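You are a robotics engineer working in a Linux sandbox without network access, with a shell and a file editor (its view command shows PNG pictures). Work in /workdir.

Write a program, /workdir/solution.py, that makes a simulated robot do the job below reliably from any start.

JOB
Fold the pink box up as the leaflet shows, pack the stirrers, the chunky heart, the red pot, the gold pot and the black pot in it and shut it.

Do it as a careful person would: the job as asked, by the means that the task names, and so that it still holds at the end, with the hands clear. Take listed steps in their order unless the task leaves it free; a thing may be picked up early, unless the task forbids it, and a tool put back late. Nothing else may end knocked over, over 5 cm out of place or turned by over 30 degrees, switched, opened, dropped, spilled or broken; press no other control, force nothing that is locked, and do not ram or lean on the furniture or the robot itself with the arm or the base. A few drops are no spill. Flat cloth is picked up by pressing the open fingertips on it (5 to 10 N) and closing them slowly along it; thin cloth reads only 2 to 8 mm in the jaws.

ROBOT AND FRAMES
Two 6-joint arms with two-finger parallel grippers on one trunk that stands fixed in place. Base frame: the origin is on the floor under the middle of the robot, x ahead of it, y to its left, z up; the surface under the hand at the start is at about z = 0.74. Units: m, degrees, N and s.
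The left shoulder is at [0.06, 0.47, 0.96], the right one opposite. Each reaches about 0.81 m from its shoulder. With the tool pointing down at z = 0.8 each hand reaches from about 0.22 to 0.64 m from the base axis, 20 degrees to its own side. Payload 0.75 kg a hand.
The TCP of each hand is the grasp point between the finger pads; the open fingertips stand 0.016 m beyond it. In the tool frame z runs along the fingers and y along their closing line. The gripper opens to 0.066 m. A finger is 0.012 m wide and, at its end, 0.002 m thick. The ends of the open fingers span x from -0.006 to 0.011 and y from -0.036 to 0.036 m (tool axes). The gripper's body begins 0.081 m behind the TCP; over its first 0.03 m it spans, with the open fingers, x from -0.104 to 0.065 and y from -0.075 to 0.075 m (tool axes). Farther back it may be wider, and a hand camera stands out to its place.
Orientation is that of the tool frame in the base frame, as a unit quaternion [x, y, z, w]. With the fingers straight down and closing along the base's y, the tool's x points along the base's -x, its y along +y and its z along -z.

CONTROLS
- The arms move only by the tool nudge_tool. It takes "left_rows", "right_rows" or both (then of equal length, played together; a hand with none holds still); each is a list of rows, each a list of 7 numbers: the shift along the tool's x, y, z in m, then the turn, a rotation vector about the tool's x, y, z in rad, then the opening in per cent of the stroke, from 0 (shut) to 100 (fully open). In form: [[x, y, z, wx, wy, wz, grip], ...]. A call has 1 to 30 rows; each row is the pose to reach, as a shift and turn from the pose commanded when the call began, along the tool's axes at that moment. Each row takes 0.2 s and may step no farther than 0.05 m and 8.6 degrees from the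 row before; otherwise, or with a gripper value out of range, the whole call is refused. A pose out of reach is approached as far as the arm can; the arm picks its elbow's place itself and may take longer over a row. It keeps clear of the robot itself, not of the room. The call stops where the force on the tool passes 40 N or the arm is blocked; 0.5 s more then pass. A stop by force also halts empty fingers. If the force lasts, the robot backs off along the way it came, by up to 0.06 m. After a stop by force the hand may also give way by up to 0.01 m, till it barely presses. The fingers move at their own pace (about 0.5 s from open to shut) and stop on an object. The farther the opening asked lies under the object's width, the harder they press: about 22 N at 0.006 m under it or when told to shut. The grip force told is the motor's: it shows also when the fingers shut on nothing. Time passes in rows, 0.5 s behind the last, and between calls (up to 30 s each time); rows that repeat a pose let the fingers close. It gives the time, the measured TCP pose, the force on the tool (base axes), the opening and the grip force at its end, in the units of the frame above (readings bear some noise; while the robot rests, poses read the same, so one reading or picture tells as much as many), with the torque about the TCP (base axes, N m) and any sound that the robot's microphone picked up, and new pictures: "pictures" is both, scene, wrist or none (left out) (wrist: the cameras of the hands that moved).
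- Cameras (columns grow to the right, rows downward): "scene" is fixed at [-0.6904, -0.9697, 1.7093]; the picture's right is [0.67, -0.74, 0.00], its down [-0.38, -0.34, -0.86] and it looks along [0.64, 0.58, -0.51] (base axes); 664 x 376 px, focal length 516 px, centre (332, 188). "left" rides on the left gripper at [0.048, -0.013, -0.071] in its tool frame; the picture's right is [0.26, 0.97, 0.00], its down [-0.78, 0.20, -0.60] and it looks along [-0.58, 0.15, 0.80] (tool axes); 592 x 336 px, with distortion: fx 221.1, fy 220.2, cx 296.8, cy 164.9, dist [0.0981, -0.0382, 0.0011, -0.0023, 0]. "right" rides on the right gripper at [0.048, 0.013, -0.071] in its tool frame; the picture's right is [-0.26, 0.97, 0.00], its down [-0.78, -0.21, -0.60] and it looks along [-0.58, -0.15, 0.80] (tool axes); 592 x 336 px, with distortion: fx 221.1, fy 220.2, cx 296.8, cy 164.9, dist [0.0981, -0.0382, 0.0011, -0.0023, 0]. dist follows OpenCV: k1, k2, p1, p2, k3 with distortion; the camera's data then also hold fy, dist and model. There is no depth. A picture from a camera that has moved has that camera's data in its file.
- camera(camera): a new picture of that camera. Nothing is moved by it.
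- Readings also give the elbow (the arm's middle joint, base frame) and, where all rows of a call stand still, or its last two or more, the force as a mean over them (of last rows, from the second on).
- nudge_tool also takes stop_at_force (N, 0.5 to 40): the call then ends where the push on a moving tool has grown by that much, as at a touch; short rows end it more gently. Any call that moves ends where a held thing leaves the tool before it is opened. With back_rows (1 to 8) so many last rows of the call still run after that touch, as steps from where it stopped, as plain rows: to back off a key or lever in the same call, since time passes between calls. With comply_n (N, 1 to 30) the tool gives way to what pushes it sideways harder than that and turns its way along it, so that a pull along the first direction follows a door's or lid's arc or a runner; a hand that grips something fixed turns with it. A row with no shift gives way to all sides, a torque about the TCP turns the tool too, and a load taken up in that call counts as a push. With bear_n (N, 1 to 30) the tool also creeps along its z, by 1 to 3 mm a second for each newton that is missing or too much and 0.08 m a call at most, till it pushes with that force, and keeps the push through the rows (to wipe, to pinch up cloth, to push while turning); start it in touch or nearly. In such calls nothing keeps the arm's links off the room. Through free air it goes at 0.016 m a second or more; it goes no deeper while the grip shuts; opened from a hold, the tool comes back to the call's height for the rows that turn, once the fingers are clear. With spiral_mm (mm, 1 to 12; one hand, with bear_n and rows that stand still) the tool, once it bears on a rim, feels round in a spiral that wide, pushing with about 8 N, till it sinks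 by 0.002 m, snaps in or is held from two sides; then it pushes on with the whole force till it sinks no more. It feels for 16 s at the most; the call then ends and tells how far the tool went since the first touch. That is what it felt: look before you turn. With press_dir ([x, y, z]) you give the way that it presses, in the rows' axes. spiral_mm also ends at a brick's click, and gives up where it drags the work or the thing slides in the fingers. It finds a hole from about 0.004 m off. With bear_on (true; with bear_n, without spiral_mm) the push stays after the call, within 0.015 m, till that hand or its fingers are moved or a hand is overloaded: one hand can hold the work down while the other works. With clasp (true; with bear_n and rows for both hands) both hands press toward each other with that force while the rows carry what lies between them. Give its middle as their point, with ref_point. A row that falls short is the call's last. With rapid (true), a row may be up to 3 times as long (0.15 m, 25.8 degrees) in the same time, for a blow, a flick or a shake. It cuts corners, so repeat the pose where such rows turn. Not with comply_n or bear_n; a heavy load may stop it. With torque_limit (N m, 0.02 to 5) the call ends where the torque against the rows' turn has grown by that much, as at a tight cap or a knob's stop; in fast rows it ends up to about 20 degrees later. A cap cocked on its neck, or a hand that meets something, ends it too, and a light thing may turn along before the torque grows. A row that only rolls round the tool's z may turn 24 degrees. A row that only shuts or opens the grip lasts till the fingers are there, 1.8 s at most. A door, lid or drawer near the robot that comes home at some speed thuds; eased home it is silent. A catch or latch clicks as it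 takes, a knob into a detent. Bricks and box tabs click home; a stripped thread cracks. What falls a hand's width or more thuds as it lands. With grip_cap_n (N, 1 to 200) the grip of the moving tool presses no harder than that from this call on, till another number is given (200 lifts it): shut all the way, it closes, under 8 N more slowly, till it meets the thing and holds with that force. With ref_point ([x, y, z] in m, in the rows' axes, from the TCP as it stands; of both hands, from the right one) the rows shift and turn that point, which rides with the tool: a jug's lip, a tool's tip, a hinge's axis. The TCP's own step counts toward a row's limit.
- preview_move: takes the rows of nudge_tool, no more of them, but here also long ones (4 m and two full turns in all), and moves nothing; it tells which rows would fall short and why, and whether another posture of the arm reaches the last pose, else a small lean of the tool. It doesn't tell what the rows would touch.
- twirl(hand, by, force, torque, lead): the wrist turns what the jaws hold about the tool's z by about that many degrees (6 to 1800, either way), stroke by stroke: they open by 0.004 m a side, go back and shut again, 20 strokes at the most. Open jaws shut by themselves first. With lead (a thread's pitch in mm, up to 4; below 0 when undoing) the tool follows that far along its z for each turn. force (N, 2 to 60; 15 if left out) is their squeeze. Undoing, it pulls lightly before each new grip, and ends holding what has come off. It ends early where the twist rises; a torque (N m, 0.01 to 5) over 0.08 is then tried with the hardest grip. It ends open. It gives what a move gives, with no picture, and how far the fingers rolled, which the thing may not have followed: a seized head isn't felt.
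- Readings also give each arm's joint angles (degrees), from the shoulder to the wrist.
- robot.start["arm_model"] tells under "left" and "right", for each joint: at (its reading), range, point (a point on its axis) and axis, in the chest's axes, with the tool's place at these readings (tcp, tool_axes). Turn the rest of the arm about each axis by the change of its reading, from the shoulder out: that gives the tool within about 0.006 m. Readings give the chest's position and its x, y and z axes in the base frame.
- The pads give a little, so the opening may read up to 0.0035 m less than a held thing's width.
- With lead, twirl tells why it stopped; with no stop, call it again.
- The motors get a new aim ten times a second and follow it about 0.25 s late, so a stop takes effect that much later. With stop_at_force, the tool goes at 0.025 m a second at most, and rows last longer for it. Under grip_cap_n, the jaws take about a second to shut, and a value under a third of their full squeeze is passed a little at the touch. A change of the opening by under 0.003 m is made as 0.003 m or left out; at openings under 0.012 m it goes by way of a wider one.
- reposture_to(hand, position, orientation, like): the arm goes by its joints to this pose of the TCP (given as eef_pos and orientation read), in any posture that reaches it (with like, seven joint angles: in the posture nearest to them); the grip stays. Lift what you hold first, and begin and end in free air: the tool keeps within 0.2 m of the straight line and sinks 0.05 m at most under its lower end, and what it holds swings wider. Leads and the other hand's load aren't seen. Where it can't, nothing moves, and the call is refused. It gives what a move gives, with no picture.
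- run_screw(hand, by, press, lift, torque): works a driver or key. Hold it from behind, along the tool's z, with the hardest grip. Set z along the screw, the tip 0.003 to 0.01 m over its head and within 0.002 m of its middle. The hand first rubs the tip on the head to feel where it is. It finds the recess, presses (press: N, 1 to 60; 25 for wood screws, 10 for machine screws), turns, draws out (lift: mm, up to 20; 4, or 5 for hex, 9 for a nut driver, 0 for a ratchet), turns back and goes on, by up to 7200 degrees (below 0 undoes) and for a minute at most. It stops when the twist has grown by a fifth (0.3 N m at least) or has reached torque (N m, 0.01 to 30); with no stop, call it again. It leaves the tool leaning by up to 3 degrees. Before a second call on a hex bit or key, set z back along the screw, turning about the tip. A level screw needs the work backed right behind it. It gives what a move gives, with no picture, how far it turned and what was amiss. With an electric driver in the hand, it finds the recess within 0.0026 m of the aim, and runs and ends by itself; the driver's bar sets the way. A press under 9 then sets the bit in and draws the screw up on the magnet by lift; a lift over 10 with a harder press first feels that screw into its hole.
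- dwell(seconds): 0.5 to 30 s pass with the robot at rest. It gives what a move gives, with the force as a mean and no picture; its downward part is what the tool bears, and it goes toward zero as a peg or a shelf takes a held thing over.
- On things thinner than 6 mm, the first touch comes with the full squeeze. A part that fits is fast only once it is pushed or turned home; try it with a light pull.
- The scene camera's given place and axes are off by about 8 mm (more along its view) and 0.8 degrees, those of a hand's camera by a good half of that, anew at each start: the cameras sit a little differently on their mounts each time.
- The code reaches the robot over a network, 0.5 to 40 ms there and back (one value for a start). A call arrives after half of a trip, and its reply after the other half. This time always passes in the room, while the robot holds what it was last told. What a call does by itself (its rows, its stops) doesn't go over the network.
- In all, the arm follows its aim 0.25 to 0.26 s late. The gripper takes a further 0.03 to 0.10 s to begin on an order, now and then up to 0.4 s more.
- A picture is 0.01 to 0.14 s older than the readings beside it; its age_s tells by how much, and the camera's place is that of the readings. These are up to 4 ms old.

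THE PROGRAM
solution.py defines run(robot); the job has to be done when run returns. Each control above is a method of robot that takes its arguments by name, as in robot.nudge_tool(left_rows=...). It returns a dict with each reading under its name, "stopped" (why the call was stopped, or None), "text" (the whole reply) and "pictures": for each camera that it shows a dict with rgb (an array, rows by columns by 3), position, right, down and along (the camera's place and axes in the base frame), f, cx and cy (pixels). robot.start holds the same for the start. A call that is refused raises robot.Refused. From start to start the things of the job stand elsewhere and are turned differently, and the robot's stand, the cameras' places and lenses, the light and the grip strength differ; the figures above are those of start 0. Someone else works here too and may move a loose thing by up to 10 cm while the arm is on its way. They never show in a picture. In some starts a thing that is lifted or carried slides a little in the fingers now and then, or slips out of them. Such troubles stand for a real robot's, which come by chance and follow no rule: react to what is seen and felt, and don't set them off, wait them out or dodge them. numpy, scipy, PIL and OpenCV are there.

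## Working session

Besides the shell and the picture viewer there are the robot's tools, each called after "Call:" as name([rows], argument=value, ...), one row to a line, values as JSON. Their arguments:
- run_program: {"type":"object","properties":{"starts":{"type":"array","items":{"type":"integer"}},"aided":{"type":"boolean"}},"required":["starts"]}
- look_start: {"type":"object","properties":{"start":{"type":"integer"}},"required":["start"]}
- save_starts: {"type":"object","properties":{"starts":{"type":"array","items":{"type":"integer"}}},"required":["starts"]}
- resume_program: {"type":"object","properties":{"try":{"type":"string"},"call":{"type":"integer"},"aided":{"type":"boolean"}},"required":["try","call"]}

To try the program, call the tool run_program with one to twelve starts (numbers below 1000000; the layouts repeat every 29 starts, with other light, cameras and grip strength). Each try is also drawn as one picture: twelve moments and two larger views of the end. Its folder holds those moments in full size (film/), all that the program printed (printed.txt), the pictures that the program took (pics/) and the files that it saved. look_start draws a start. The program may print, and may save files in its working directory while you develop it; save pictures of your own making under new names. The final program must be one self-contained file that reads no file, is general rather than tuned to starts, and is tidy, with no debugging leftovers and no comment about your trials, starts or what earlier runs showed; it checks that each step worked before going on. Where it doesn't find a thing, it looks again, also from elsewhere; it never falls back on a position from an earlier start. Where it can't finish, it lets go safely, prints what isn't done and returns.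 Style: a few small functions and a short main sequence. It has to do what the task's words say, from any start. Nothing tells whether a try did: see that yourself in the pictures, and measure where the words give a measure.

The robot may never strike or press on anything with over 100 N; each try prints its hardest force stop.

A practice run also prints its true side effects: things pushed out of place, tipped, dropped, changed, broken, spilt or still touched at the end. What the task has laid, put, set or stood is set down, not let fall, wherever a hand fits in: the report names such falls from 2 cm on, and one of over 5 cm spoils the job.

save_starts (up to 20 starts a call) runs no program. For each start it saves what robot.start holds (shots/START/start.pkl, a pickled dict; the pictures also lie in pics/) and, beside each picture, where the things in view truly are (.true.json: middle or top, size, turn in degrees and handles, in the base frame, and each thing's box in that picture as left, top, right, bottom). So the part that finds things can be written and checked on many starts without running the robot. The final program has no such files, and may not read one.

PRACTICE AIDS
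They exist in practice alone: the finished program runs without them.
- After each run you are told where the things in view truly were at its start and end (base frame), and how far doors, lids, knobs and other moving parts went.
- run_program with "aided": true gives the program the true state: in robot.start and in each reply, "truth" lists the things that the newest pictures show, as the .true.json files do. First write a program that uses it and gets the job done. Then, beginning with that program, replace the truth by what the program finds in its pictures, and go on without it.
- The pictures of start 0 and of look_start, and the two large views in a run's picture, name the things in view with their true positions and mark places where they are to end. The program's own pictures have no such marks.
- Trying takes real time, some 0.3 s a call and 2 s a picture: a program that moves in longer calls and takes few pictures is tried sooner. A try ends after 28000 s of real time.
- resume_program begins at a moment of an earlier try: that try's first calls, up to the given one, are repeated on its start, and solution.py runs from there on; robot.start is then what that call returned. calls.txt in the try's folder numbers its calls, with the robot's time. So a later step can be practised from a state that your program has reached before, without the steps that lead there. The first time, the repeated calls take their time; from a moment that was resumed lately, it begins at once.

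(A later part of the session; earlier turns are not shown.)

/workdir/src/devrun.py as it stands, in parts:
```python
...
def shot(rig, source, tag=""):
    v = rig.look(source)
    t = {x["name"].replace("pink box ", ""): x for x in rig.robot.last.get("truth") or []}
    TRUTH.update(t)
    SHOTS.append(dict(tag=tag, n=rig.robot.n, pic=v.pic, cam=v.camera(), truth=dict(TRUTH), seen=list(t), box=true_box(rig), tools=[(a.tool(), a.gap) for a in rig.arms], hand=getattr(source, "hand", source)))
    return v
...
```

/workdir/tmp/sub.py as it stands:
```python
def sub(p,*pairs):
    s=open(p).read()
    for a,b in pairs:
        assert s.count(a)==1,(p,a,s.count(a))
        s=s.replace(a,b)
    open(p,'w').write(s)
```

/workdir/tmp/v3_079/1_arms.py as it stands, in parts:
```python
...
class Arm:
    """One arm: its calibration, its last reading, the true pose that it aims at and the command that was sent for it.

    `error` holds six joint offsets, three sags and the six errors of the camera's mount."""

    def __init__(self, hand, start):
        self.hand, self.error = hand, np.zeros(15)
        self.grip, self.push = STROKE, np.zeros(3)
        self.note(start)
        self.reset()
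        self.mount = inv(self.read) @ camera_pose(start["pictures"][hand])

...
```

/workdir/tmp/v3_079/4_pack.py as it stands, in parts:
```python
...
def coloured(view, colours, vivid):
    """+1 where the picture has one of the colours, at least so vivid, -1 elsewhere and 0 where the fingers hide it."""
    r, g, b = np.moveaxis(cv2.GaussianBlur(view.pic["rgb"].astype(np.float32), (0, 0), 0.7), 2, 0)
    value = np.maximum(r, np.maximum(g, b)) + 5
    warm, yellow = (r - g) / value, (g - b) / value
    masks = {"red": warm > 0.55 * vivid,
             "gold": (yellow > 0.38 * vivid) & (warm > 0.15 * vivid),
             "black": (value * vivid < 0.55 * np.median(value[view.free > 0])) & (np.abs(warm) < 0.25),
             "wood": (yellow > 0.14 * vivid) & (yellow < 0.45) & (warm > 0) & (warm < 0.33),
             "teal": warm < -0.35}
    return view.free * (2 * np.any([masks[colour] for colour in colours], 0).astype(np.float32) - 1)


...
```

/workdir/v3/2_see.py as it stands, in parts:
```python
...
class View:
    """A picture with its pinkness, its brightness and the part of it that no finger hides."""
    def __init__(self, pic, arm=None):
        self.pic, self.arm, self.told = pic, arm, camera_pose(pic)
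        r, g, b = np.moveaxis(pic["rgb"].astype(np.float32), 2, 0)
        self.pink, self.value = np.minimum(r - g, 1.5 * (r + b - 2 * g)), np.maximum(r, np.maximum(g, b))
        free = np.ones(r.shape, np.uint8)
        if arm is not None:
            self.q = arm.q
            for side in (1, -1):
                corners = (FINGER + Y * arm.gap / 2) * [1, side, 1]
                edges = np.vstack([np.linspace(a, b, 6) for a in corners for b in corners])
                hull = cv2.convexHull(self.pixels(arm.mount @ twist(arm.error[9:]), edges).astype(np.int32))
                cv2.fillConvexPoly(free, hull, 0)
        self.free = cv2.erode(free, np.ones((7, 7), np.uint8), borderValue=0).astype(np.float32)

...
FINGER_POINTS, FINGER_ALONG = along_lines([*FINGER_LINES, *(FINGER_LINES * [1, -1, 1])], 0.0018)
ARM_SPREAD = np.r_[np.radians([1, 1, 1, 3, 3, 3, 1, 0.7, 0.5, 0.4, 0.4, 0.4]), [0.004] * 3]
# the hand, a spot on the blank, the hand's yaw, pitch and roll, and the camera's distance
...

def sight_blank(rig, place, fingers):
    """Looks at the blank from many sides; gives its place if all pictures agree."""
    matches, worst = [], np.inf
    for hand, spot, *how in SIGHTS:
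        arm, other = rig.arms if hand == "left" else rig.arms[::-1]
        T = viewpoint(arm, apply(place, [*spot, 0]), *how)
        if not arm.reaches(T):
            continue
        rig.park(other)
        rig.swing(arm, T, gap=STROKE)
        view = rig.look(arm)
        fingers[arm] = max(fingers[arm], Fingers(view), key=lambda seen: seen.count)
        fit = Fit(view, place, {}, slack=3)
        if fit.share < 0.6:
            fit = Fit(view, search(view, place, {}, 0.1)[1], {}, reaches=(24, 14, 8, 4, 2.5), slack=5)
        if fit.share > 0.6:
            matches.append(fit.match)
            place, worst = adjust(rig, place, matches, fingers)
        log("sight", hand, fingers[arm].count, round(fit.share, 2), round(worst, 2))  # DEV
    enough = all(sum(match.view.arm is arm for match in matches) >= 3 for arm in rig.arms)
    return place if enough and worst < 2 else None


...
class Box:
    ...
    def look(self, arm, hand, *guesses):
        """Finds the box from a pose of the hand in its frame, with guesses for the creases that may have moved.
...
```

Call:
run_program(starts=[91,92,93,94,95,96,97,98], aided=true)

```text
start 91: the program ran to its end; ended at 1456 s after 737 calls; force stops 5, the hardest at 46 N; side effects: none; picture: runs/082_start91/film.png
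truly, at the start (base frame, m): pink box middle [0.428, -0.074, 0.741], turned -180.0 degrees; stirrers middle [0.353, 0.224, 0.748], turned 93.0 degrees; pink box inside top [0.428, -0.076, 0.743], turned -180.0 degrees; chunky heart middle [0.371, 0.36, 0.749], turned 138.0 degrees; red pot middle [0.527, 0.258, 0.755], turned 6.0 degrees; gold pot middle [0.601, 0.267, 0.755], turned 123.0 degrees; black pot middle [0.541, 0.185, 0.755], turned -5.0 degrees; pink box inner wall middle [0.428, 0.095, 0.741], turned to -0.0 degrees (shut 90.0, open 0.0); pink box right side middle [0.306, -0.075, 0.741], turned to 0.0 degrees (shut 90.0, open 0.0); pink box wall top middle [0.428, 0.067, 0.741], turned to -0.0 degrees (shut 90.0, open 0.0); pink box right front ear middle [0.306, 0.038, 0.741], turned to -0.0 degrees (shut 90.0, open 0.0); pink box front wall middle [0.428, 0.038, 0.741], turned to -0.0 degrees (shut 90.0, open 0.0); pink box right back ear middle [0.306, -0.186, 0.741], turned to 0.0 degrees (shut 90.0, open 0.0); pink box back wall middle [0.428, -0.187, 0.741], turned to -0.0 degrees (shut 90.0, open 0.0); pink box left front ear middle [0.55, 0.038, 0.741], turned to -0.0 degrees (shut 90.0, open 0.0); pink box right lid wing middle [0.316, -0.297, 0.741], turned to 0.0 degrees (shut 90.0, open 0.0)
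truly, at the end (base frame, m): pink box back wall middle [0.371, -0.15, 0.767], turned to 87.7 degrees (shut 90.0, open 0.0); pink box lid middle [0.371, -0.069, 0.789], turned to 94.6 degrees (shut 90.0, open 0.0); pink box wall top middle [0.37, 0.021, 0.793], turned to 89.1 degrees (shut 90.0, open 0.0); pink box right lid wing middle [0.28, -0.068, 0.769], turned to 93.7 degrees (shut 90.0, open 0.0); pink box right side middle [0.274, -0.063, 0.767], turned to 89.7 degrees (shut 90.0, open 0.0); pink box front wall middle [0.37, 0.025, 0.767], turned to 89.4 degrees (shut 90.0, open 0.0); pink box inner wall middle [0.37, 0.018, 0.768], turned to 90.1 degrees (shut 90.0, open 0.0); pink box left side middle [0.467, -0.061, 0.767], turned to 89.7 degrees (shut 90.0, open 0.0)
truly, parts that move: pink box inner wall turns from 90 (shut) to 0 (open) degrees: -0 at the start, -1.1 to 109.7 on the way, 90.1 at the end; pink box right side turns from 90 (shut) to 0 (open) degrees: 0 at the start, 0 to 127.2 on the way, 89.7 at the end; pink box wall top turns from 90 (shut) to 0 (open) degrees: -0 at the start, -0.1 to 92.9 on the way, 89.1 at the end; pink box right front ear turns from 90 (shut) to 0 (open) degrees: -0 at the start, -0 to 147.3 on the way, 89.6 at the end; pink box front wall turns from 90 (shut) to 0 (open) degrees: -0 at the start, -2 to 93.3 on the way, 89.4 at the end; pink box right back ear turns from 90 (shut) to 0 (open) degrees: 0 at the start, 0 to 148 on the way, 89.5 at the end; pink box back wall turns from 90 (shut) to 0 (open) degrees: -0 at the start, -1.1 to 90.5 on the way, 87.7 at the end; pink box left front ear turns from 90 (shut) to 0 (open) degrees: -0 at the start, -13.1 to 143.4 on the way, 89.6 at the end
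ended

start 92: the program ran to its end; ended at 1371 s after 686 calls; force stops 0; side effects: none; picture: runs/082_start92/film.png
truly, at the start (base frame, m): pink box middle [0.396, -0.075, 0.741], turned 148.0 degrees; stirrers middle [0.395, 0.352, 0.748], turned -92.0 degrees; pink box inside top [0.395, -0.077, 0.743], turned 148.0 degrees; chunky heart middle [0.443, 0.194, 0.749], turned -50.0 degrees; red pot middle [0.322, 0.194, 0.755], turned 56.0 degrees; gold pot middle [0.28, 0.343, 0.755], turned 98.0 degrees; black pot middle [0.545, 0.132, 0.755], turned -78.0 degrees; pink box right side middle [0.292, -0.011, 0.741], turned to 0.0 degrees (shut 90.0, open 0.0); pink box back wall middle [0.338, -0.171, 0.741], turned to -0.0 degrees (shut 90.0, open 0.0); pink box right back ear middle [0.234, -0.107, 0.741], turned to 0.0 degrees (shut 90.0, open 0.0); pink box front wall middle [0.455, 0.021, 0.741], turned to -0.0 degrees (shut 90.0, open 0.0); pink box right front ear middle [0.351, 0.084, 0.741], turned to -0.0 degrees (shut 90.0, open 0.0); pink box wall top middle [0.47, 0.045, 0.741], turned to -0.0 degrees (shut 90.0, open 0.0); pink box left side middle [0.5, -0.139, 0.741], turned to 0.0 degrees (shut 90.0, open 0.0); pink box inner wall middle [0.485, 0.069, 0.741], turned to -0.0 degrees (shut 90.0, open 0.0); pink box left back ear middle [0.442, -0.234, 0.741], turned to 0.0 degrees (shut 90.0, open 0.0)
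truly, at the end (base frame, m): pink box back wall middle [0.38, -0.153, 0.767], turned to 87.7 degrees (shut 90.0, open 0.0); pink box lid middle [0.379, -0.073, 0.789], turned to 94.6 degrees (shut 90.0, open 0.0); pink box wall top middle [0.378, 0.018, 0.793], turned to 90.4 degrees (shut 90.0, open 0.0); pink box right lid wing middle [0.288, -0.071, 0.769], turned to 94.5 degrees (shut 90.0, open 0.0); pink box right side middle [0.282, -0.067, 0.767], turned to 89.7 degrees (shut 90.0, open 0.0); pink box front wall middle [0.378, 0.021, 0.767], turned to 89.4 degrees (shut 90.0, open 0.0); pink box inner wall middle [0.378, 0.014, 0.767], turned to 88.9 degrees (shut 90.0, open 0.0); pink box left side middle [0.475, -0.065, 0.767], turned to 89.7 degrees (shut 90.0, open 0.0)
truly, parts that move: pink box right side turns from 90 (shut) to 0 (open) degrees: 0 at the start, 0 to 124.2 on the way, 89.7 at the end; pink box back wall turns from 90 (shut) to 0 (open) degrees: -0 at the start, -0.1 to 90.5 on the way, 87.7 at the end; pink box right back ear turns from 90 (shut) to 0 (open) degrees: 0 at the start, 0 to 148.3 on the way, 89.5 at the end; pink box front wall turns from 90 (shut) to 0 (open) degrees: -0 at the start, -1.5 to 91.8 on the way, 89.4 at the end; pink box right front ear turns from 90 (shut) to 0 (open) degrees: -0 at the start, -0 to 147.9 on the way, 89.6 at the end; pink box wall top turns from 90 (shut) to 0 (open) degrees: -0 at the start, -0.1 to 93.4 on the way, 90.4 at the end; pink box left side turns from 90 (shut) to 0 (open) degrees: 0 at the start, 0 to 143.1 on the way, 89.7 at the end; pink box inner wall turns from 90 (shut) to 0 (open) degrees: -0 at the start, -0.8 to 110 on the way, 88.9 at the end
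ended

start 93: the program ran to its end; ended at 1452 s after 738 calls; force stops 0; side effects: none; picture: runs/082_start93/film.png
truly, at the start (base frame, m): pink box middle [0.418, -0.027, 0.741], turned 179.0 degrees; stirrers middle [0.563, 0.289, 0.748], turned -175.0 degrees; pink box inside top [0.418, -0.029, 0.743], turned 179.0 degrees; chunky heart middle [0.38, 0.311, 0.749], turned -162.0 degrees; red pot middle [0.3, 0.184, 0.755], turned 52.0 degrees; gold pot middle [0.284, 0.333, 0.755], turned -79.0 degrees; black pot middle [0.385, 0.194, 0.755], turned 39.0 degrees; pink box right side middle [0.296, -0.025, 0.741], turned to 0.0 degrees (shut 90.0, open 0.0); pink box right front ear middle [0.299, 0.088, 0.741], turned to -0.0 degrees (shut 90.0, open 0.0); pink box front wall middle [0.421, 0.085, 0.741], turned to -0.0 degrees (shut 90.0, open 0.0); pink box right back ear middle [0.294, -0.136, 0.741], turned to 0.0 degrees (shut 90.0, open 0.0); pink box back wall middle [0.416, -0.139, 0.741], turned to -0.0 degrees (shut 90.0, open 0.0); pink box wall top middle [0.421, 0.114, 0.741], turned to -0.0 degrees (shut 90.0, open 0.0); pink box inner wall middle [0.422, 0.142, 0.741], turned to -0.0 degrees (shut 90.0, open 0.0); pink box left side middle [0.54, -0.03, 0.741], turned to 0.0 degrees (shut 90.0, open 0.0); pink box left front ear middle [0.543, 0.083, 0.741], turned to -0.0 degrees (shut 90.0, open 0.0)
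truly, at the end (base frame, m): pink box back wall middle [0.373, -0.154, 0.767], turned to 87.7 degrees (shut 90.0, open 0.0); pink box lid middle [0.373, -0.073, 0.789], turned to 94.6 degrees (shut 90.0, open 0.0); pink box right lid wing middle [0.283, -0.07, 0.769], turned to 93.7 degrees (shut 90.0, open 0.0); pink box wall top middle [0.374, 0.017, 0.793], turned to 88.8 degrees (shut 90.0, open 0.0); pink box right side middle [0.277, -0.066, 0.767], turned to 89.7 degrees (shut 90.0, open 0.0); pink box front wall middle [0.374, 0.021, 0.767], turned to 89.4 degrees (shut 90.0, open 0.0); pink box inner wall middle [0.374, 0.013, 0.768], turned to 90.4 degrees (shut 90.0, open 0.0); pink box left side middle [0.47, -0.067, 0.767], turned to 89.7 degrees (shut 90.0, open 0.0)
truly, parts that move: pink box right side turns from 90 (shut) to 0 (open) degrees: 0 at the start, 0 to 126.7 on the way, 89.7 at the end; pink box right front ear turns from 90 (shut) to 0 (open) degrees: -0 at the start, -0.7 to 146.1 on the way, 89.6 at the end; pink box front wall turns from 90 (shut) to 0 (open) degrees: -0 at the start, -2.4 to 90.7 on the way, 89.4 at the end; pink box right back ear turns from 90 (shut) to 0 (open) degrees: 0 at the start, -0.2 to 147.7 on the way, 89.5 at the end; pink box back wall turns from 90 (shut) to 0 (open) degrees: -0 at the start, -0.5 to 90.5 on the way, 87.7 at the end; pink box wall top turns from 90 (shut) to 0 (open) degrees: -0 at the start, -0.1 to 92.8 on the way, 88.8 at the end; pink box inner wall turns from 90 (shut) to 0 (open) degrees: -0 at the start, -0.9 to 109.7 on the way, 90.4 at the end; pink box left side turns from 90 (shut) to 0 (open) degrees: 0 at the start, 0 to 142.7 on the way, 89.7 at the end
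ended

start 94: the program ran to its end; ended at 1424 s after 752 calls; force stops 0; side effects: none; picture: runs/082_start94/film.png
truly, at the start (base frame, m): pink box middle [0.414, -0.136, 0.741], turned 170.0 degrees; stirrers middle [0.528, 0.24, 0.748], turned -75.0 degrees; pink box inside top [0.414, -0.138, 0.743], turned 170.0 degrees; chunky heart middle [0.631, 0.252, 0.749], turned 89.0 degrees; red pot middle [0.349, 0.149, 0.755], turned 163.0 degrees; gold pot middle [0.499, 0.35, 0.755], turned 85.0 degrees; black pot middle [0.485, 0.124, 0.755], turned 43.0 degrees; pink box right side middle [0.293, -0.116, 0.741], turned to 0.0 degrees (shut 90.0, open 0.0); pink box right front ear middle [0.312, -0.005, 0.741], turned to -0.0 degrees (shut 90.0, open 0.0); pink box front wall middle [0.433, -0.026, 0.741], turned to -0.0 degrees (shut 90.0, open 0.0); pink box right back ear middle [0.275, -0.226, 0.741], turned to 0.0 degrees (shut 90.0, open 0.0); pink box wall top middle [0.438, 0.003, 0.741], turned to -0.0 degrees (shut 90.0, open 0.0); pink box inner wall middle [0.442, 0.031, 0.741], turned to -0.0 degrees (shut 90.0, open 0.0); pink box back wall middle [0.395, -0.247, 0.741], turned to -0.0 degrees (shut 90.0, open 0.0); pink box left side middle [0.534, -0.157, 0.741], turned to 0.0 degrees (shut 90.0, open 0.0); pink box left front ear middle [0.553, -0.046, 0.741], turned to -0.0 degrees (shut 90.0, open 0.0)
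truly, at the end (base frame, m): pink box middle [0.378, -0.07, 0.741], turned 179.0 degrees; pink box back wall middle [0.377, -0.158, 0.767], turned to 87.7 degrees (shut 90.0, open 0.0); pink box lid middle [0.377, -0.077, 0.789], turned to 94.6 degrees (shut 90.0, open 0.0); pink box wall top middle [0.378, 0.013, 0.793], turned to 89.6 degrees (shut 90.0, open 0.0); pink box right lid wing middle [0.286, -0.074, 0.769], turned to 92.9 degrees (shut 90.0, open 0.0); pink box right side middle [0.281, -0.069, 0.767], turned to 89.7 degrees (shut 90.0, open 0.0); pink box front wall middle [0.378, 0.016, 0.767], turned to 89.4 degrees (shut 90.0, open 0.0); pink box inner wall middle [0.378, 0.009, 0.767], turned to 89.6 degrees (shut 90.0, open 0.0); pink box left side middle [0.474, -0.071, 0.767], turned to 89.7 degrees (shut 90.0, open 0.0)
truly, parts that move: pink box right side turns from 90 (shut) to 0 (open) degrees: 0 at the start, 0 to 130.8 on the way, 89.7 at the end; pink box right front ear turns from 90 (shut) to 0 (open) degrees: -0 at the start, -0.3 to 147.3 on the way, 89.6 at the end; pink box front wall turns from 90 (shut) to 0 (open) degrees: -0 at the start, -1.3 to 90.7 on the way, 89.4 at the end; pink box right back ear turns from 90 (shut) to 0 (open) degrees: 0 at the start, -0.3 to 148.4 on the way, 89.5 at the end; pink box wall top turns from 90 (shut) to 0 (open) degrees: -0 at the start, -0.1 to 93.1 on the way, 89.6 at the end; pink box inner wall turns from 90 (shut) to 0 (open) degrees: -0 at the start, -1.2 to 109.6 on the way, 89.6 at the end; pink box back wall turns from 90 (shut) to 0 (open) degrees: -0 at the start, -0.5 to 90.5 on the way, 87.7 at the end; pink box left side turns from 90 (shut) to 0 (open) degrees: 0 at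 the start, 0 to 142 on the way, 89.7 at the end
ended

start 95: the program ran to its end; ended at 149 s after 93 calls; force stops 0; side effects: none; picture: runs/082_start95/film.png
truly, at the start (base frame, m): pink box middle [0.33, -0.06, 0.741], turned 152.0 degrees; stirrers middle [0.371, 0.363, 0.748], turned -174.0 degrees; pink box inside top [0.33, -0.062, 0.743], turned 152.0 degrees; chunky heart middle [0.565, 0.283, 0.749], turned 124.0 degrees; red pot middle [0.477, 0.354, 0.755], turned -44.0 degrees; gold pot middle [0.345, 0.183, 0.755], turned -3.0 degrees; black pot middle [0.472, 0.25, 0.755], turned 11.0 degrees; pink box front wall middle [0.383, 0.039, 0.741], turned to -0.0 degrees (shut 90.0, open 0.0); pink box wall top middle [0.396, 0.065, 0.741], turned to -0.0 degrees (shut 90.0, open 0.0); pink box inner wall middle [0.41, 0.09, 0.741], turned to -0.0 degrees (shut 90.0, open 0.0); pink box left side middle [0.438, -0.117, 0.741], turned to 0.0 degrees (shut 90.0, open 0.0); pink box right side middle [0.222, -0.003, 0.741], turned to 0.0 degrees (shut 90.0, open 0.0); pink box left front ear middle [0.491, -0.018, 0.741], turned to -0.0 degrees (shut 90.0, open 0.0); pink box right front ear middle [0.275, 0.096, 0.741], turned to -0.0 degrees (shut 90.0, open 0.0); pink box back wall middle [0.278, -0.159, 0.741], turned to -0.0 degrees (shut 90.0, open 0.0); pink box left back ear middle [0.386, -0.216, 0.741], turned to 0.0 degrees (shut 90.0, open 0.0)
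truly, at the end (base frame, m): pink box middle [0.33, -0.06, 0.741], turned 152.0 degrees; stirrers middle [0.371, 0.363, 0.748], turned -174.0 degrees; pink box inside top [0.33, -0.062, 0.743], turned 152.0 degrees; chunky heart middle [0.565, 0.283, 0.749], turned 124.0 degrees; red pot middle [0.477, 0.354, 0.755], turned -44.0 degrees; gold pot middle [0.345, 0.183, 0.755], turned -3.0 degrees; pink box left lid wing middle [0.325, -0.309, 0.741], turned to 0.0 degrees (shut 90.0, open 0.0); pink box lid middle [0.228, -0.254, 0.741], turned to -0.0 degrees (shut 90.0, open 0.0); pink box left back ear middle [0.386, -0.216, 0.741], turned to 0.0 degrees (shut 90.0, open 0.0); pink box lid flap middle [0.18, -0.345, 0.741], turned to 0.0 degrees (shut 90.0, open 0.0); pink box back wall middle [0.278, -0.159, 0.741], turned to -0.0 degrees (shut 90.0, open 0.0); pink box right front ear middle [0.275, 0.096, 0.741], turned to -0.0 degrees (shut 90.0, open 0.0); pink box inner wall middle [0.41, 0.09, 0.741], turned to -0.0 degrees (shut 90.0, open 0.0); pink box right lid wing middle [0.128, -0.205, 0.741], turned to 0.0 degrees (shut 90.0, open 0.0); pink box wall top middle [0.396, 0.065, 0.741], turned to -0.0 degrees (shut 90.0, open 0.0); pink box front wall middle [0.383, 0.039, 0.741], turned to -0.0 degrees (shut 90.0, open 0.0)
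truly, parts that move: pink box front wall turns from 90 (shut) to 0 (open) degrees: -0 at the start, -0 to -0 on the way, -0 at the end; pink box wall top turns from 90 (shut) to 0 (open) degrees: -0 at the start, -0 to -0 on the way, -0 at the end; pink box inner wall turns from 90 (shut) to 0 (open) degrees: -0 at the start, -0 to -0 on the way, -0 at the end; pink box left side turns from 90 (shut) to 0 (open) degrees: 0 at the start, 0 to 0 on the way, 0 at the end; pink box right side turns from 90 (shut) to 0 (open) degrees: 0 at the start, 0 to 0 on the way, 0 at the end; pink box left front ear turns from 90 (shut) to 0 (open) degrees: -0 at the start, -0 to -0 on the way, -0 at the end; pink box right front ear turns from 90 (shut) to 0 (open) degrees: -0 at the start, -0 to -0 on the way, -0 at the end; pink box back wall turns from 90 (shut) to 0 (open) degrees: -0 at the start, -0 to -0 on the way, -0 at the end
("the blank is not found")
<run_path>.Trouble: the blank is not found

start 96: the program ran to its end; ended at 1392 s after 697 calls; force stops 1, the hardest at 40 N; side effects: none; picture: runs/082_start96/film.png
truly, at the start (base frame, m): pink box middle [0.446, -0.141, 0.741], turned 158.0 degrees; stirrers middle [0.477, 0.207, 0.748], turned 13.0 degrees; pink box inside top [0.446, -0.142, 0.743], turned 158.0 degrees; chunky heart middle [0.331, 0.122, 0.749], turned -47.0 degrees; red pot middle [0.543, 0.113, 0.755], turned 64.0 degrees; gold pot middle [0.345, 0.326, 0.755], turned 81.0 degrees; black pot middle [0.654, 0.201, 0.755], turned -97.0 degrees; pink box right side middle [0.333, -0.095, 0.741], turned to 0.0 degrees (shut 90.0, open 0.0); pink box right front ear middle [0.376, 0.009, 0.741], turned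 to -0.0 degrees (shut 90.0, open 0.0); pink box right back ear middle [0.291, -0.198, 0.741], turned to 0.0 degrees (shut 90.0, open 0.0); pink box front wall middle [0.489, -0.037, 0.741], turned to -0.0 degrees (shut 90.0, open 0.0); pink box back wall middle [0.404, -0.245, 0.741], turned to -0.0 degrees (shut 90.0, open 0.0); pink box wall top middle [0.5, -0.01, 0.741], turned to -0.0 degrees (shut 90.0, open 0.0); pink box inner wall middle [0.511, 0.016, 0.741], turned to -0.0 degrees (shut 90.0, open 0.0); pink box right lid wing middle [0.259, -0.304, 0.741], turned to 0.0 degrees (shut 90.0, open 0.0); pink box left side middle [0.56, -0.187, 0.741], turned to 0.0 degrees (shut 90.0, open 0.0)
truly, at the end (base frame, m): pink box back wall middle [0.374, -0.151, 0.767], turned to 87.7 degrees (shut 90.0, open 0.0); pink box lid middle [0.374, -0.071, 0.789], turned to 94.6 degrees (shut 90.0, open 0.0); pink box wall top middle [0.373, 0.02, 0.793], turned to 90.1 degrees (shut 90.0, open 0.0); pink box right lid wing middle [0.283, -0.069, 0.769], turned to 91.8 degrees (shut 90.0, open 0.0); pink box right side middle [0.277, -0.064, 0.767], turned to 89.7 degrees (shut 90.0, open 0.0); pink box front wall middle [0.373, 0.023, 0.767], turned to 89.4 degrees (shut 90.0, open 0.0); pink box inner wall middle [0.374, 0.016, 0.767], turned to 89.1 degrees (shut 90.0, open 0.0); pink box lid flap middle [0.374, 0.012, 0.765], turned to 85.1 degrees (shut 90.0, open 0.0); pink box left side middle [0.471, -0.063, 0.767], turned to 89.7 degrees (shut 90.0, open 0.0)
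truly, parts that move: pink box right side turns from 90 (shut) to 0 (open) degrees: 0 at the start, 0 to 129 on the way, 89.7 at the end; pink box right front ear turns from 90 (shut) to 0 (open) degrees: -0 at the start, -0 to 147.7 on the way, 89.6 at the end; pink box right back ear turns from 90 (shut) to 0 (open) degrees: 0 at the start, 0 to 148.2 on the way, 89.5 at the end; pink box front wall turns from 90 (shut) to 0 (open) degrees: -0 at the start, -1.5 to 90.7 on the way, 89.4 at the end; pink box back wall turns from 90 (shut) to 0 (open) degrees: -0 at the start, -0.7 to 90.5 on the way, 87.7 at the end; pink box wall top turns from 90 (shut) to 0 (open) degrees: -0 at the start, -0.1 to 92.8 on the way, 90.1 at the end; pink box inner wall turns from 90 (shut) to 0 (open) degrees: -0 at the start, -1.4 to 109.7 on the way, 89.1 at the end; pink box right lid wing turns from 90 (shut) to 0 (open) degrees: 0 at the start, 0 to 156.2 on the way, 91.8 at the end
ended

start 97: the program ran to its end; ended at 1524 s after 770 calls; force stops 0; side effects: none; picture: runs/082_start97/film.png
truly, at the start (base frame, m): pink box middle [0.427, -0.152, 0.741], turned 175.0 degrees; stirrers middle [0.451, 0.107, 0.748], turned -165.0 degrees; pink box inside top [0.427, -0.153, 0.743], turned 175.0 degrees; chunky heart middle [0.325, 0.323, 0.749], turned 41.0 degrees; red pot middle [0.317, 0.232, 0.755], turned 138.0 degrees; gold pot middle [0.64, 0.243, 0.755], turned 167.0 degrees; black pot middle [0.493, 0.285, 0.755], turned 2.0 degrees; pink box right front ear middle [0.315, -0.029, 0.741], turned to -0.0 degrees (shut 90.0, open 0.0); pink box front wall middle [0.437, -0.04, 0.741], turned to -0.0 degrees (shut 90.0, open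 0.0); pink box wall top middle [0.439, -0.011, 0.741], turned to -0.0 degrees (shut 90.0, open 0.0); pink box right side middle [0.305, -0.141, 0.741], turned to 0.0 degrees (shut 90.0, open 0.0); pink box inner wall middle [0.442, 0.017, 0.741], turned to -0.0 degrees (shut 90.0, open 0.0); pink box left front ear middle [0.558, -0.05, 0.741], turned to -0.0 degrees (shut 90.0, open 0.0); pink box right back ear middle [0.296, -0.252, 0.741], turned to 0.0 degrees (shut 90.0, open 0.0); pink box back wall middle [0.417, -0.264, 0.741], turned to -0.0 degrees (shut 90.0, open 0.0); pink box left side middle [0.549, -0.162, 0.741], turned to 0.0 degrees (shut 90.0, open 0.0)
truly, at the end (base frame, m): pink box back wall middle [0.372, -0.159, 0.767], turned to 87.8 degrees (shut 90.0, open 0.0); pink box lid middle [0.373, -0.078, 0.789], turned to 94.5 degrees (shut 90.0, open 0.0); pink box wall top middle [0.375, 0.012, 0.793], turned to 89.7 degrees (shut 90.0, open 0.0); pink box right lid wing middle [0.282, -0.074, 0.769], turned to 90.9 degrees (shut 90.0, open 0.0); pink box right side middle [0.277, -0.07, 0.767], turned to 89.6 degrees (shut 90.0, open 0.0); pink box front wall middle [0.375, 0.016, 0.767], turned to 89.4 degrees (shut 90.0, open 0.0); pink box inner wall middle [0.375, 0.009, 0.767], turned to 89.6 degrees (shut 90.0, open 0.0); pink box left side middle [0.47, -0.072, 0.767], turned to 89.7 degrees (shut 90.0, open 0.0)
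truly, parts that move: pink box right front ear turns from 90 (shut) to 0 (open) degrees: -0 at the start, -1 to 147.5 on the way, 89.6 at the end; pink box front wall turns from 90 (shut) to 0 (open) degrees: -0 at the start, -1.7 to 90.6 on the way, 89.4 at the end; pink box wall top turns from 90 (shut) to 0 (open) degrees: -0 at the start, -0.1 to 92.9 on the way, 89.7 at the end; pink box right side turns from 90 (shut) to 0 (open) degrees: 0 at the start, 0 to 131.2 on the way, 89.6 at the end; pink box inner wall turns from 90 (shut) to 0 (open) degrees: -0 at the start, -1.3 to 109.8 on the way, 89.6 at the end; pink box left front ear turns from 90 (shut) to 0 (open) degrees: -0 at the start, -12.4 to 145.4 on the way, 89.6 at the end; pink box right back ear turns from 90 (shut) to 0 (open) degrees: 0 at the start, -1 to 148.1 on the way, 89.5 at the end; pink box back wall turns from 90 (shut) to 0 (open) degrees: -0 at the start, -1 to 90.5 on the way, 87.8 at the end
ended

start 98: the program ran to its end; ended at 1460 s after 758 calls; force stops 0; side effects: none; picture: runs/082_start98/film.png
truly, at the start (base frame, m): pink box middle [0.345, -0.037, 0.741], turned 166.0 degrees; pink box inside top [0.344, -0.039, 0.743], turned 166.0 degrees; chunky heart middle [0.427, 0.291, 0.749], turned -54.0 degrees; red pot middle [0.362, 0.205, 0.755], turned 173.0 degrees; gold pot middle [0.585, 0.246, 0.755], turned 53.0 degrees; black pot middle [0.507, 0.189, 0.755], turned -34.0 degrees; pink box back wall middle [0.318, -0.146, 0.741], turned to -0.0 degrees (shut 90.0, open 0.0); pink box front wall middle [0.372, 0.072, 0.741], turned to -0.0 degrees (shut 90.0, open 0.0); pink box left side middle [0.463, -0.067, 0.741], turned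 to 0.0 degrees (shut 90.0, open 0.0); pink box right side middle [0.226, -0.008, 0.741], turned to 0.0 degrees (shut 90.0, open 0.0); pink box wall top middle [0.379, 0.1, 0.741], turned to -0.0 degrees (shut 90.0, open 0.0); pink box left back ear middle [0.436, -0.175, 0.741], turned to 0.0 degrees (shut 90.0, open 0.0); pink box left front ear middle [0.49, 0.042, 0.741], turned to -0.0 degrees (shut 90.0, open 0.0); pink box right back ear middle [0.199, -0.116, 0.741], turned to 0.0 degrees (shut 90.0, open 0.0); pink box right front ear middle [0.254, 0.101, 0.741], turned to -0.0 degrees (shut 90.0, open 0.0); pink box inner wall middle [0.386, 0.127, 0.741], turned to -0.0 degrees (shut 90.0, open 0.0)
truly, at the end (base frame, m): pink box back wall middle [0.371, -0.156, 0.767], turned to 87.7 degrees (shut 90.0, open 0.0); pink box lid middle [0.372, -0.075, 0.789], turned to 94.6 degrees (shut 90.0, open 0.0); pink box wall top middle [0.372, 0.016, 0.793], turned to 88.8 degrees (shut 90.0, open 0.0); pink box right lid wing middle [0.281, -0.072, 0.769], turned to 92.2 degrees (shut 90.0, open 0.0); pink box right side middle [0.275, -0.067, 0.767], turned to 89.7 degrees (shut 90.0, open 0.0); pink box front wall middle [0.372, 0.019, 0.767], turned to 89.4 degrees (shut 90.0, open 0.0); pink box inner wall middle [0.372, 0.012, 0.768], turned to 90.4 degrees (shut 90.0, open 0.0); pink box left side middle [0.469, -0.068, 0.767], turned to 89.7 degrees (shut 90.0, open 0.0)
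truly, parts that move: pink box back wall turns from 90 (shut) to 0 (open) degrees: -0 at the start, -0.7 to 90.5 on the way, 87.7 at the end; pink box front wall turns from 90 (shut) to 0 (open) degrees: -0 at the start, -1.1 to 90.8 on the way, 89.4 at the end; pink box left side turns from 90 (shut) to 0 (open) degrees: 0 at the start, 0 to 141.1 on the way, 89.7 at the end; pink box right side turns from 90 (shut) to 0 (open) degrees: 0 at the start, 0 to 134 on the way, 89.7 at the end; pink box wall top turns from 90 (shut) to 0 (open) degrees: -0 at the start, -0.1 to 91.9 on the way, 88.8 at the end; pink box left back ear turns from 90 (shut) to 0 (open) degrees: 0 at the start, -13.6 to 145.9 on the way, 89.5 at the end; pink box left front ear turns from 90 (shut) to 0 (open) degrees: -0 at the start, -13.6 to 145.5 on the way, 89.6 at the end; pink box right back ear turns from 90 (shut) to 0 (open) degrees: 0 at the start, -0.1 to 147.9 on the way, 89.5 at the end
ended
```

```bash
cd /workdir; cut -c1-170 runs/082_start95/log.txt | head -36; grep -n "DEV" v3/2_see.py; cat v3/dev.py | head -70
```

```text
sight right 98 0.83 0.14
sight right 98 0.2 0.14
sight right 98 0.7 0.16
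sight right 98 0.65 0.29
sight right 98 0.73 0.34
sight left 98 0.02 0.34
sight left 98 0.02 0.34
sight left 98 0.01 0.34
sight left 98 0.06 0.34
sight left 98 0.09 0.34
SHORT 27 ["right hand out of reach, approached as far as the arm can: row 8 (row 8: the arm would meet the robot's body; short by 0.031 m and 3.0 degrees)"]
OFF 28 right [ 0.0151 -0.0159  0.0214]
sight right 98 0.74 0.41
sight right 98 0.83 0.11
sight right 98 0.16 0.11
sight right 98 0.75 0.3
sight right 98 0.68 0.39
sight right 98 0.74 0.53
sight left 98 0.05 0.53
sight left 98 0.02 0.53
sight left 98 0.03 0.53
sight left 98 0.02 0.53
sight left 98 0.08 0.53
SHORT 57 ["right hand out of reach, approached as far as the arm can: row 7 (row 7: the arm would meet the robot's body; short by 0.004 m and 0.0 degrees)"]
OFF 58 right [ 0.0174 -0.0177  0.0209]
sight right 98 0.74 0.6
sight right 98 0.81 0.12
sight right 98 0.18 0.12
sight right 98 0.74 0.24
sight right 98 0.66 0.28
sight right 98 0.73 0.37
sight left 98 0.03 0.37
sight left 98 0.02 0.37
sight left 98 0.01 0.37
sight left 98 0.01 0.37
sight left 98 0.13 0.37
365:        log("sight", hand, fingers[arm].count, round(fit.share, 2), round(worst, 2))  # DEV
411:            note(self, view, fit, guesses)  # DEV
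import json,glob,sys,os,time,pickle
from PIL import Image
def load(names):
    for f in names.split(): exec(compile(open(f'/workdir/v3/{f}.py').read(),f,'exec'),globals())
load('1_arms 2_see 3_fold 4_pack 5_shut')
np.set_printoptions(precision=4,suppress=True,linewidth=200)
log=print
def shots(run): return pickle.load(open(glob.glob(f'/workdir/runs/{run}_start*/shots.pkl')[0],'rb'))
def angles_of(s): return {k:v['now'] for k,v in s['truth'].items() if 'now' in v}
log=print; tru=note=noted=lambda *a,**k:None
class FakeArm:
    def __init__(s,shot):
        tool,s.gap=shot['tools'][shot['hand']=='right']; s.mount=inv(tool)@shot['cam']; s.error=np.zeros(15); s.q=None
def view_of(s):
    v=View(s['pic'],None if s['hand']=='scene' else FakeArm(s)); v.camera=lambda: s['cam']; return v
def draw(v,T,angles,fit=None,k=1.5):
    Ts=frames(angles); o,p,al,ac=visible_edges(Ts,T[:3,3],1/v.pic['f']); P=placed(Ts[o],p); ok=v.shows(T,P)
    im=cv2.resize(v.pic['rgb'],None,fx=k,fy=k,interpolation=cv2.INTER_CUBIC)
    for a in v.pixels(T,P[ok]): cv2.circle(im,tuple(((a+.5)*k-.5).round().astype(int)),1,(0,0,255),-1)
    if fit:
        for a,c in zip(fit.match.found,fit.close): cv2.circle(im,tuple(((a+.5)*k-.5).round().astype(int)),1,(0,255,0) if c else (255,255,0),-1)
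    return im[::-1,::-1] if v.arm else im
def save(ims,cols=2):
    h,w=max(i.shape[0] for i in ims),max(i.shape[1] for i in ims); M=np.zeros((h*((len(ims)+cols-1)//cols),w*min(cols,len(ims)),3),np.uint8)
    for i,im in enumerate(ims): M[h*(i//cols):h*(i//cols)+im.shape[0],w*(i%cols):w*(i%cols)+im.shape[1]]=im
    Image.fromarray(M).save('/workdir/tmp/m.png')
def truth(s):
    allt={}
    for c in ['scene','left','right']:
        for t in json.load(open(f'/workdir/shots/{s}/pics/000_{c}.true.json'))['things']: allt[t['name']]=t
    return allt
def truebox(s):
    t=truth(s); b=t['pink box']
    a=np.array(t['pink box right side']['centre'])-np.array(t['pink box left side']['centre']) if 'pink box left side' in t and 'pink box right side' in t else None
    return flat(*b['centre'][:2],np.arctan2(a[1],a[0]) if a is not None else np.radians(b['yaw']))
def start(s): return pickle.load(open(f'/workdir/shots/{s}/start.pkl','rb'))
def planar(T): return np.array([T[0, 3], T[1, 3], np.arctan2(T[1, 0], T[0, 0]) % (2 * np.pi)])
def err(A,B): return ((planar(A)-planar(B))*[1e3,1e3,57.3]).round().astype(int)
def balls(hand,T,gap=0.0):
    b=[(0.004,s*(gap/2+0.002+0.2*d),0.016-d,0.005+0.22*d) for s in(-1,1) for d in np.arange(0,0.09,0.015)]
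    b+=[(0,y,-0.1,0.022) for y in np.linspace(-0.055,0.055,6)]+[(x,y,-0.1,0.024) for x in(-0.04,-0.08) for y in (-0.012,0.012)]+[(0.05,0,-0.085,0.025)]
    b+=[(0,0,z,0.035) for z in(-0.13,-0.16,-0.2)]
    b=np.array(b); P=np.c_[apply(T,b[:,:3]),b[:,3]]
    q=ik(hand,T)
    if q is None: return None
    e=SHOULDER[hand]+rz(SIGN[hand]*q[0])@ry(q[1]+UPPER_LEAN)[:,2]*UPPER; w=T[:3,3]-HAND*T[:3,2]
    return np.r_[P,[[*(w+(e-w)*t),0.035] for t in np.linspace(0,1,10)]]
def clear(TL,TR,gl=0.0,gr=0.0):
    a,b=balls('left',TL,gl),balls('right',TR,gr)
    if a is None or b is None: return np.nan
    return round(1e3*(np.linalg.norm(a[:,None,:3]-b[None,:,:3],axis=2)-a[:,None,3]-b[None,:,3]).min())
def Q(hand,T):
    q=ik(hand,T); return None if q is None else np.degrees(q).round()
def hist(run): return pickle.load(open(glob.glob(f'/workdir/runs/{run}_start*/hist.pkl')[0],'rb'))
def state(run,name):
    sys.modules['<run_path>']=sys.modules['__main__']
    return pickle.load(open(glob.glob(f'/workdir/runs/{run}_start*/state_{name}.pkl')[0],'rb'))
def trace(run,name,a,b,hand,names=(),off=0):
    n,rig,box,_=state(run,name); arm=rig.arms[hand=='right']
    for k,c,r in hist(run):
        if a<=k<=b and hand+'_orientation' in r:
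            arm.note(r); t={x['name'].replace('pink box ',''):x for x in r.get('truth') or []}; B=t.get('pink box')
            print(k,c[:5],(arm.tip(box.place,off*arm.gap/2)*1e3).round(1),round(arm.gap*1e3,1),arm.squeeze,arm.force,B and (round(B['centre'][0]*1e3),round(B['centre'][1]*1e3),B['yaw'],B['tilt']),[round(t[x]['now']) for x in names if x in t])
def hist(run):
    run=str(run); return pickle.load(open(glob.glob(f'/workdir/runs/{run.replace("s","_start") if "s" in run else run+"_start*"}/hist.pkl')[0],'rb'))
def rdir(run): return glob.glob(f'/workdir/runs/{run.replace("s","_start") if "s" in run else run+"_start*"}')[0]
def shots(run): return pickle.load(open(rdir(run)+'/shots.pkl','rb'))
def state(run,name):
    sys.modules['<run_path>']=sys.modules['__main__']
    return pickle.load(open(rdir(run)+f'/state_{name}.pkl','rb'))
```

```bash
cd /workdir && ls runs/082_start95/pics | grep png | head -16 | tr '\n' ' '; python3 - <<'E'
import glob,cv2,numpy as np,os
d='runs/082_start95/pics/'
L=sorted(glob.glob(d+'*_left.png')); R=sorted(glob.glob(d+'*_right.png'))
ims=[cv2.imread(p) for p in L[:5]+R[1:2]]
for p,im in zip(L[:5]+R[1:2],ims): cv2.putText(im,os.path.basename(p),(4,18),0,0.6,(0,255,255),2)
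M=np.vstack([np.hstack(ims[:3]),np.hstack(ims[3:])]); cv2.imwrite('tmp/m.png',cv2.resize(M,None,fx=.8,fy=.8,interpolation=cv2.INTER_AREA))
E
```

```text
000_left.png 000_right.png 000_scene.png 006_right.png 008_right.png 011_right.png 013_right.png 016_right.png 021_left.png 023_left.png 026_left.png 028_left.png 031_left.png 036_right.png 039_scene.png 040_right.png 
```

View /workdir/tmp/m.png

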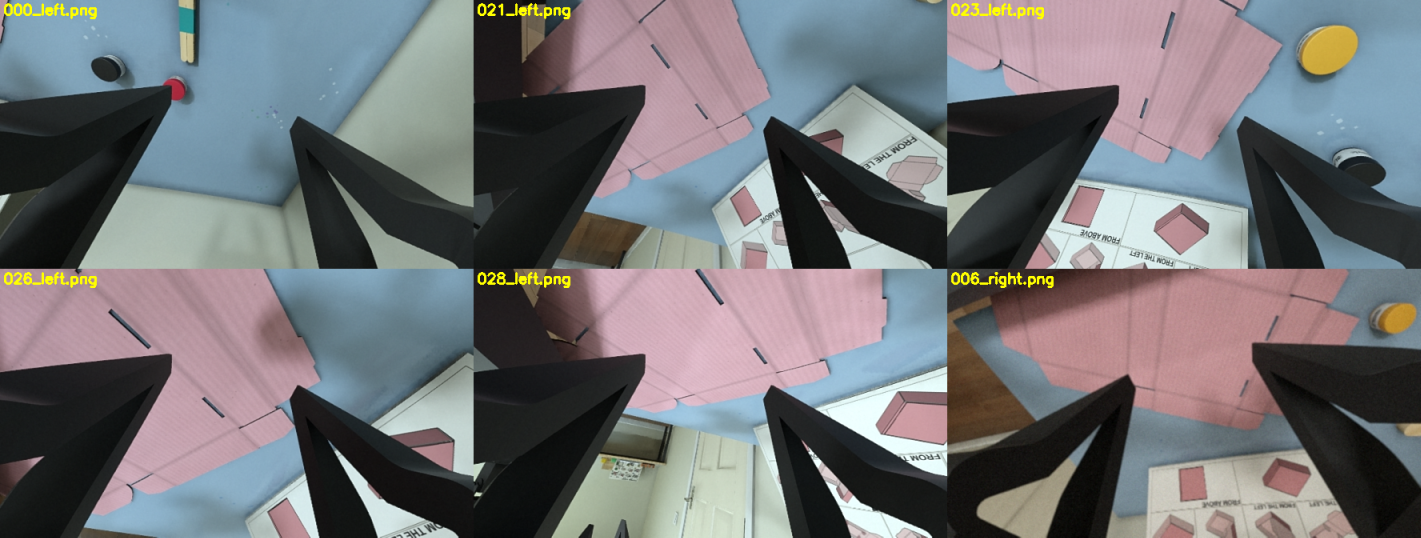

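```bash
cd /workdir && cat > tmp/pk.py <<'E'
import glob,cv2,numpy as np,os
def stat(p):
    b,g,r=np.moveaxis(cv2.GaussianBlur(cv2.imread(p).astype(np.float32),(0,0),1),2,0)
    v=np.maximum(r,np.maximum(g,b)); k=np.minimum(r-g,1.5*(r+b-2*g))/(v+20)
    m=(k>0.07)&(v>90)
    rest=(k<=0.07)&(v>90)&(b>r+15)
    return np.percentile(k[m],[10,50,90]),[np.median(c[m]) for c in (r,g,b)],np.median(k[rest]) if rest.any() else 0
out=[];seen=set()
for d in sorted(glob.glob('runs/0[6-8]*_start*')):
    s=d.split('start')[1]
    for h in('left','right'):
        ps=sorted(glob.glob(f'{d}/pics/0[0-3][0-9]_{h}.png'))[1:4]
        if len(ps)<3 or (s,h) in seen: continue
        seen.add((s,h)); a=[stat(p) for p in ps]
        out.append((np.median([x[0][1] for x in a]),s,h,np.median([x[0] for x in a],0).round(3),np.median([x[1] for x in a],0).round(),round(float(np.median([x[2] for x in a])),2)))
out.sort(key=lambda o:o[0]); print(len(out))
for o in out[:7]+out[len(out)//2:len(out)//2+1]+out[-3:]: print(*o[1:])
E
python3 tmp/pk.py; grep -n "\.pink\|\.value" v3/*.py | grep -v "^v3/dev" | cut -c1-150
```

```text
122
95 left [0.148 0.159 0.173] [183. 150. 160.] -0.17
97 left [0.172 0.19  0.225] [207. 164. 165.] -0.12
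14 left [0.175 0.19  0.235] [186. 146. 148.] -0.14
110 left [0.165 0.191 0.232] [192. 151. 161.] -0.13
105 right [0.174 0.193 0.223] [212. 167. 173.] -0.12
107 left [0.187 0.199 0.219] [194. 151. 162.] -0.13
26 right [0.184 0.2   0.232] [209. 163. 169.] -0.11
18 right [0.23  0.245 0.268] [182. 133. 133.] -0.08
20 left [0.269 0.284 0.301] [202. 140. 135.] -0.06
8 right [0.133 0.292 0.328] [212. 145. 136.] -0.05
116 left [0.263 0.297 0.313] [229. 155. 147.] 0.0
v3/1_arms.py:362:        marks = subdivide(ways.values(), 0.048, 0.145)
v3/1_arms.py:379:        marks = subdivide(ways.values(), min(speed, 0.034), min(0.115, 8 * speed))
v3/2_see.py:60:    for i, panel in enumerate(PANELS.values()):
v3/2_see.py:67:EDGE_OWNER = np.concatenate([[i] * len(panel.points) for i, panel in enumerate(PANELS.values())])
v3/2_see.py:68:EDGE_POINTS = np.vstack([panel.points for panel in PANELS.values()])
v3/2_see.py:69:EDGE_ALONG = np.vstack([panel.along for panel in PANELS.values()])
v3/2_see.py:70:EDGE_NORMALS = np.vstack([panel.normals for panel in PANELS.values()])
v3/2_see.py:84:    return np.array(list(found.values())[1:])
v3/2_see.py:164:        self.pink, self.value = np.minimum(r - g, 1.5 * (r + b - 2 * g)), np.maximum(r, np.maximum(g, b))
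v3/2_see.py:221:        pink, value = sample(view.pink, xy), sample(view.value, xy)
v3/2_see.py:270:    is_pink = view.pink > 0.15 * (view.value + 20)
v3/2_see.py:271:    evidence = view.free * (is_pink - 2.0 * (~is_pink & (view.value > 70))).astype(np.float32)
v3/2_see.py:315:            value = sample(view.value, xy)
```

```bash
cd /workdir && python3 - <<'E'
import sys; sys.path.insert(0,'tmp')
from sub import sub
sub('v3/1_arms.py',
('''    `error` holds six joint offsets, three sags and the six errors of the camera's mount."""''',
'''    `error` holds six joint offsets, three sags and the six errors of the camera's mount; `balance` its colour gains."""'''),
('self.hand, self.error = hand, np.zeros(15)','self.hand, self.error, self.balance = hand, np.zeros(15), np.ones(3)'))
sub('v3/2_see.py',
('''        r, g, b = np.moveaxis(pic["rgb"].astype(np.float32), 2, 0)
''','''        self.rgb = (pic["rgb"] * (arm.balance if arm else 1)).astype(np.float32)
        r, g, b = np.moveaxis(self.rgb, 2, 0)
'''),
('is_pink = view.pink > 0.15 * (view.value + 20)','is_pink = view.pink > 0.12 * (view.value + 20)'),
('''def sight_blank(''','''def balance_colours(view):
    """Sets the camera's gains so that the card, if it fills much of the picture, has its usual pink."""
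    card = (view.pink > 0.07 * (view.value + 20)) & (view.value > 90)
    if card.mean() > 0.08:
        colour = np.median(view.pic["rgb"][card], axis=0)
        view.arm.balance = PINK * colour[1] / colour
    return View(view.pic, view.arm)


def sight_blank('''),
('''        view = rig.look(arm)
        fingers[arm] =''','''        view = balance_colours(rig.look(arm))
        fingers[arm] ='''),
('''ARM_SPREAD = np.r_''','''PINK = np.array([1.36, 1.0, 1.0])
ARM_SPREAD = np.r_'''))
sub('v3/4_pack.py',('cv2.GaussianBlur(view.pic["rgb"].astype(np.float32), (0, 0), 0.7)','cv2.GaussianBlur(view.rgb, (0, 0), 0.7)'))
sub('v3/dev.py',('s.error=np.zeros(15); s.q=None','s.error=np.zeros(15); s.q=None; s.balance=shot.get("balance",np.ones(3))'))
E
cat > tmp/wb.py <<'E'
exec(open('v3/dev.py').read())
class A:
    def __init__(s): s.balance=np.ones(3)
def gains(d,h):
    out=[]; bal=np.ones(3)
    for p in sorted(glob.glob(f'{d}/pics/0[0-3][0-9]_{h}.png'))[1:7 if h=='right' else 6]:
        rgb=np.array(Image.open(p))[...,:3]; r,g,b=np.moveaxis((rgb*bal).astype(np.float32),2,0)
        k,v=np.minimum(r-g,1.5*(r+b-2*g)),np.maximum(r,np.maximum(g,b)); card=(k>0.07*(v+20))&(v>90)
        if card.mean()>0.08:
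            c=np.median(rgb[card],axis=0); bal=PINK*c[1]/c
        out.append([card.mean(),bal[0],bal[2]])
    return np.array(out)
if __name__=='__main__':
  for d in sorted(glob.glob('runs/082_*'))+glob.glob('runs/079_start116'):
    for h in('left','right'):
        g=gains(d,h); print(d[-3:],h[0],'card',g[:,0].min().round(2),'r',g[:,1].round(2),'b',g[:,2].round(2))
E
python3 tmp/wb.py
```

```text
t91 l card 0.24 r [0.99 1.   0.99 0.99 0.99] b [1.04 1.04 1.04 1.03 1.04]
t91 r card 0.3 r [0.98 0.97 0.97 0.97 0.97 0.96] b [1.   1.   0.99 1.   1.   1.  ]
t92 l card 0.28 r [1.01 1.   1.   1.   1.01] b [1.01 1.   1.   1.   1.01]
t92 r card 0.29 r [1.03 1.02 1.03 1.02 1.   1.  ] b [0.99 0.99 0.99 0.99 1.   1.01]
t93 l card 0.27 r [1.02 1.01 1.   1.01 1.  ] b [0.98 0.98 0.98 0.98 0.98]
t93 r card 0.3 r [0.99 0.99 1.   0.99 0.97 0.98] b [0.99 0.98 0.99 0.99 0.99 0.99]
t94 l card 0.29 r [0.96 1.06 1.   0.97 0.97] b [1.07 1.07 1.07 1.07 1.07]
t94 r card 0.3 r [0.98 0.98 0.99 0.98 0.97 0.96] b [1.06 1.06 1.06 1.07 1.08 1.07]
t95 l card 0.22 r [1.12 1.13 1.11 1.12 1.11] b [0.94 0.94 0.93 0.94 0.94]
t95 r card 0.23 r [1.02 1.02 1.   1.02 1.02 0.99] b [0.99 0.99 0.99 0.98 0.99 1.01]
t96 l card 0.24 r [1.07 1.05 1.05 1.06 1.06] b [0.97 0.96 0.96 0.96 0.97]
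t96 r card 0.3 r [1.04 1.04 1.05 1.03 1.01 1.02] b [0.97 0.96 0.96 0.96 0.97 0.97]
t97 l card 0.21 r [1.09 1.08 1.07 1.08 1.07] b [0.99 0.99 0.99 0.99 0.99]
t97 r card 0.3 r [1.01 1.01 1.02 1.01 1.   1.  ] b [1.04 1.04 1.04 1.04 1.05 1.05]
t98 l card 0.23 r [1.01 0.99 0.98 1.   0.98] b [1.01 1.01 1.01 1.01 1.01]
t98 r card 0.3 r [1.   1.01 1.   1.   1.01 0.98] b [0.97 0.97 0.98 0.98 0.98 1.  ]
116 l card 0.26 r [0.92 0.92 0.91 0.92 0.91] b [1.06 1.05 1.05 1.05 1.05]
116 r card 0.32 r [0.96 0.96 0.96 0.95 0.96 0.93] b [1.02 1.01 1.02 1.02 1.03 1.02]
```

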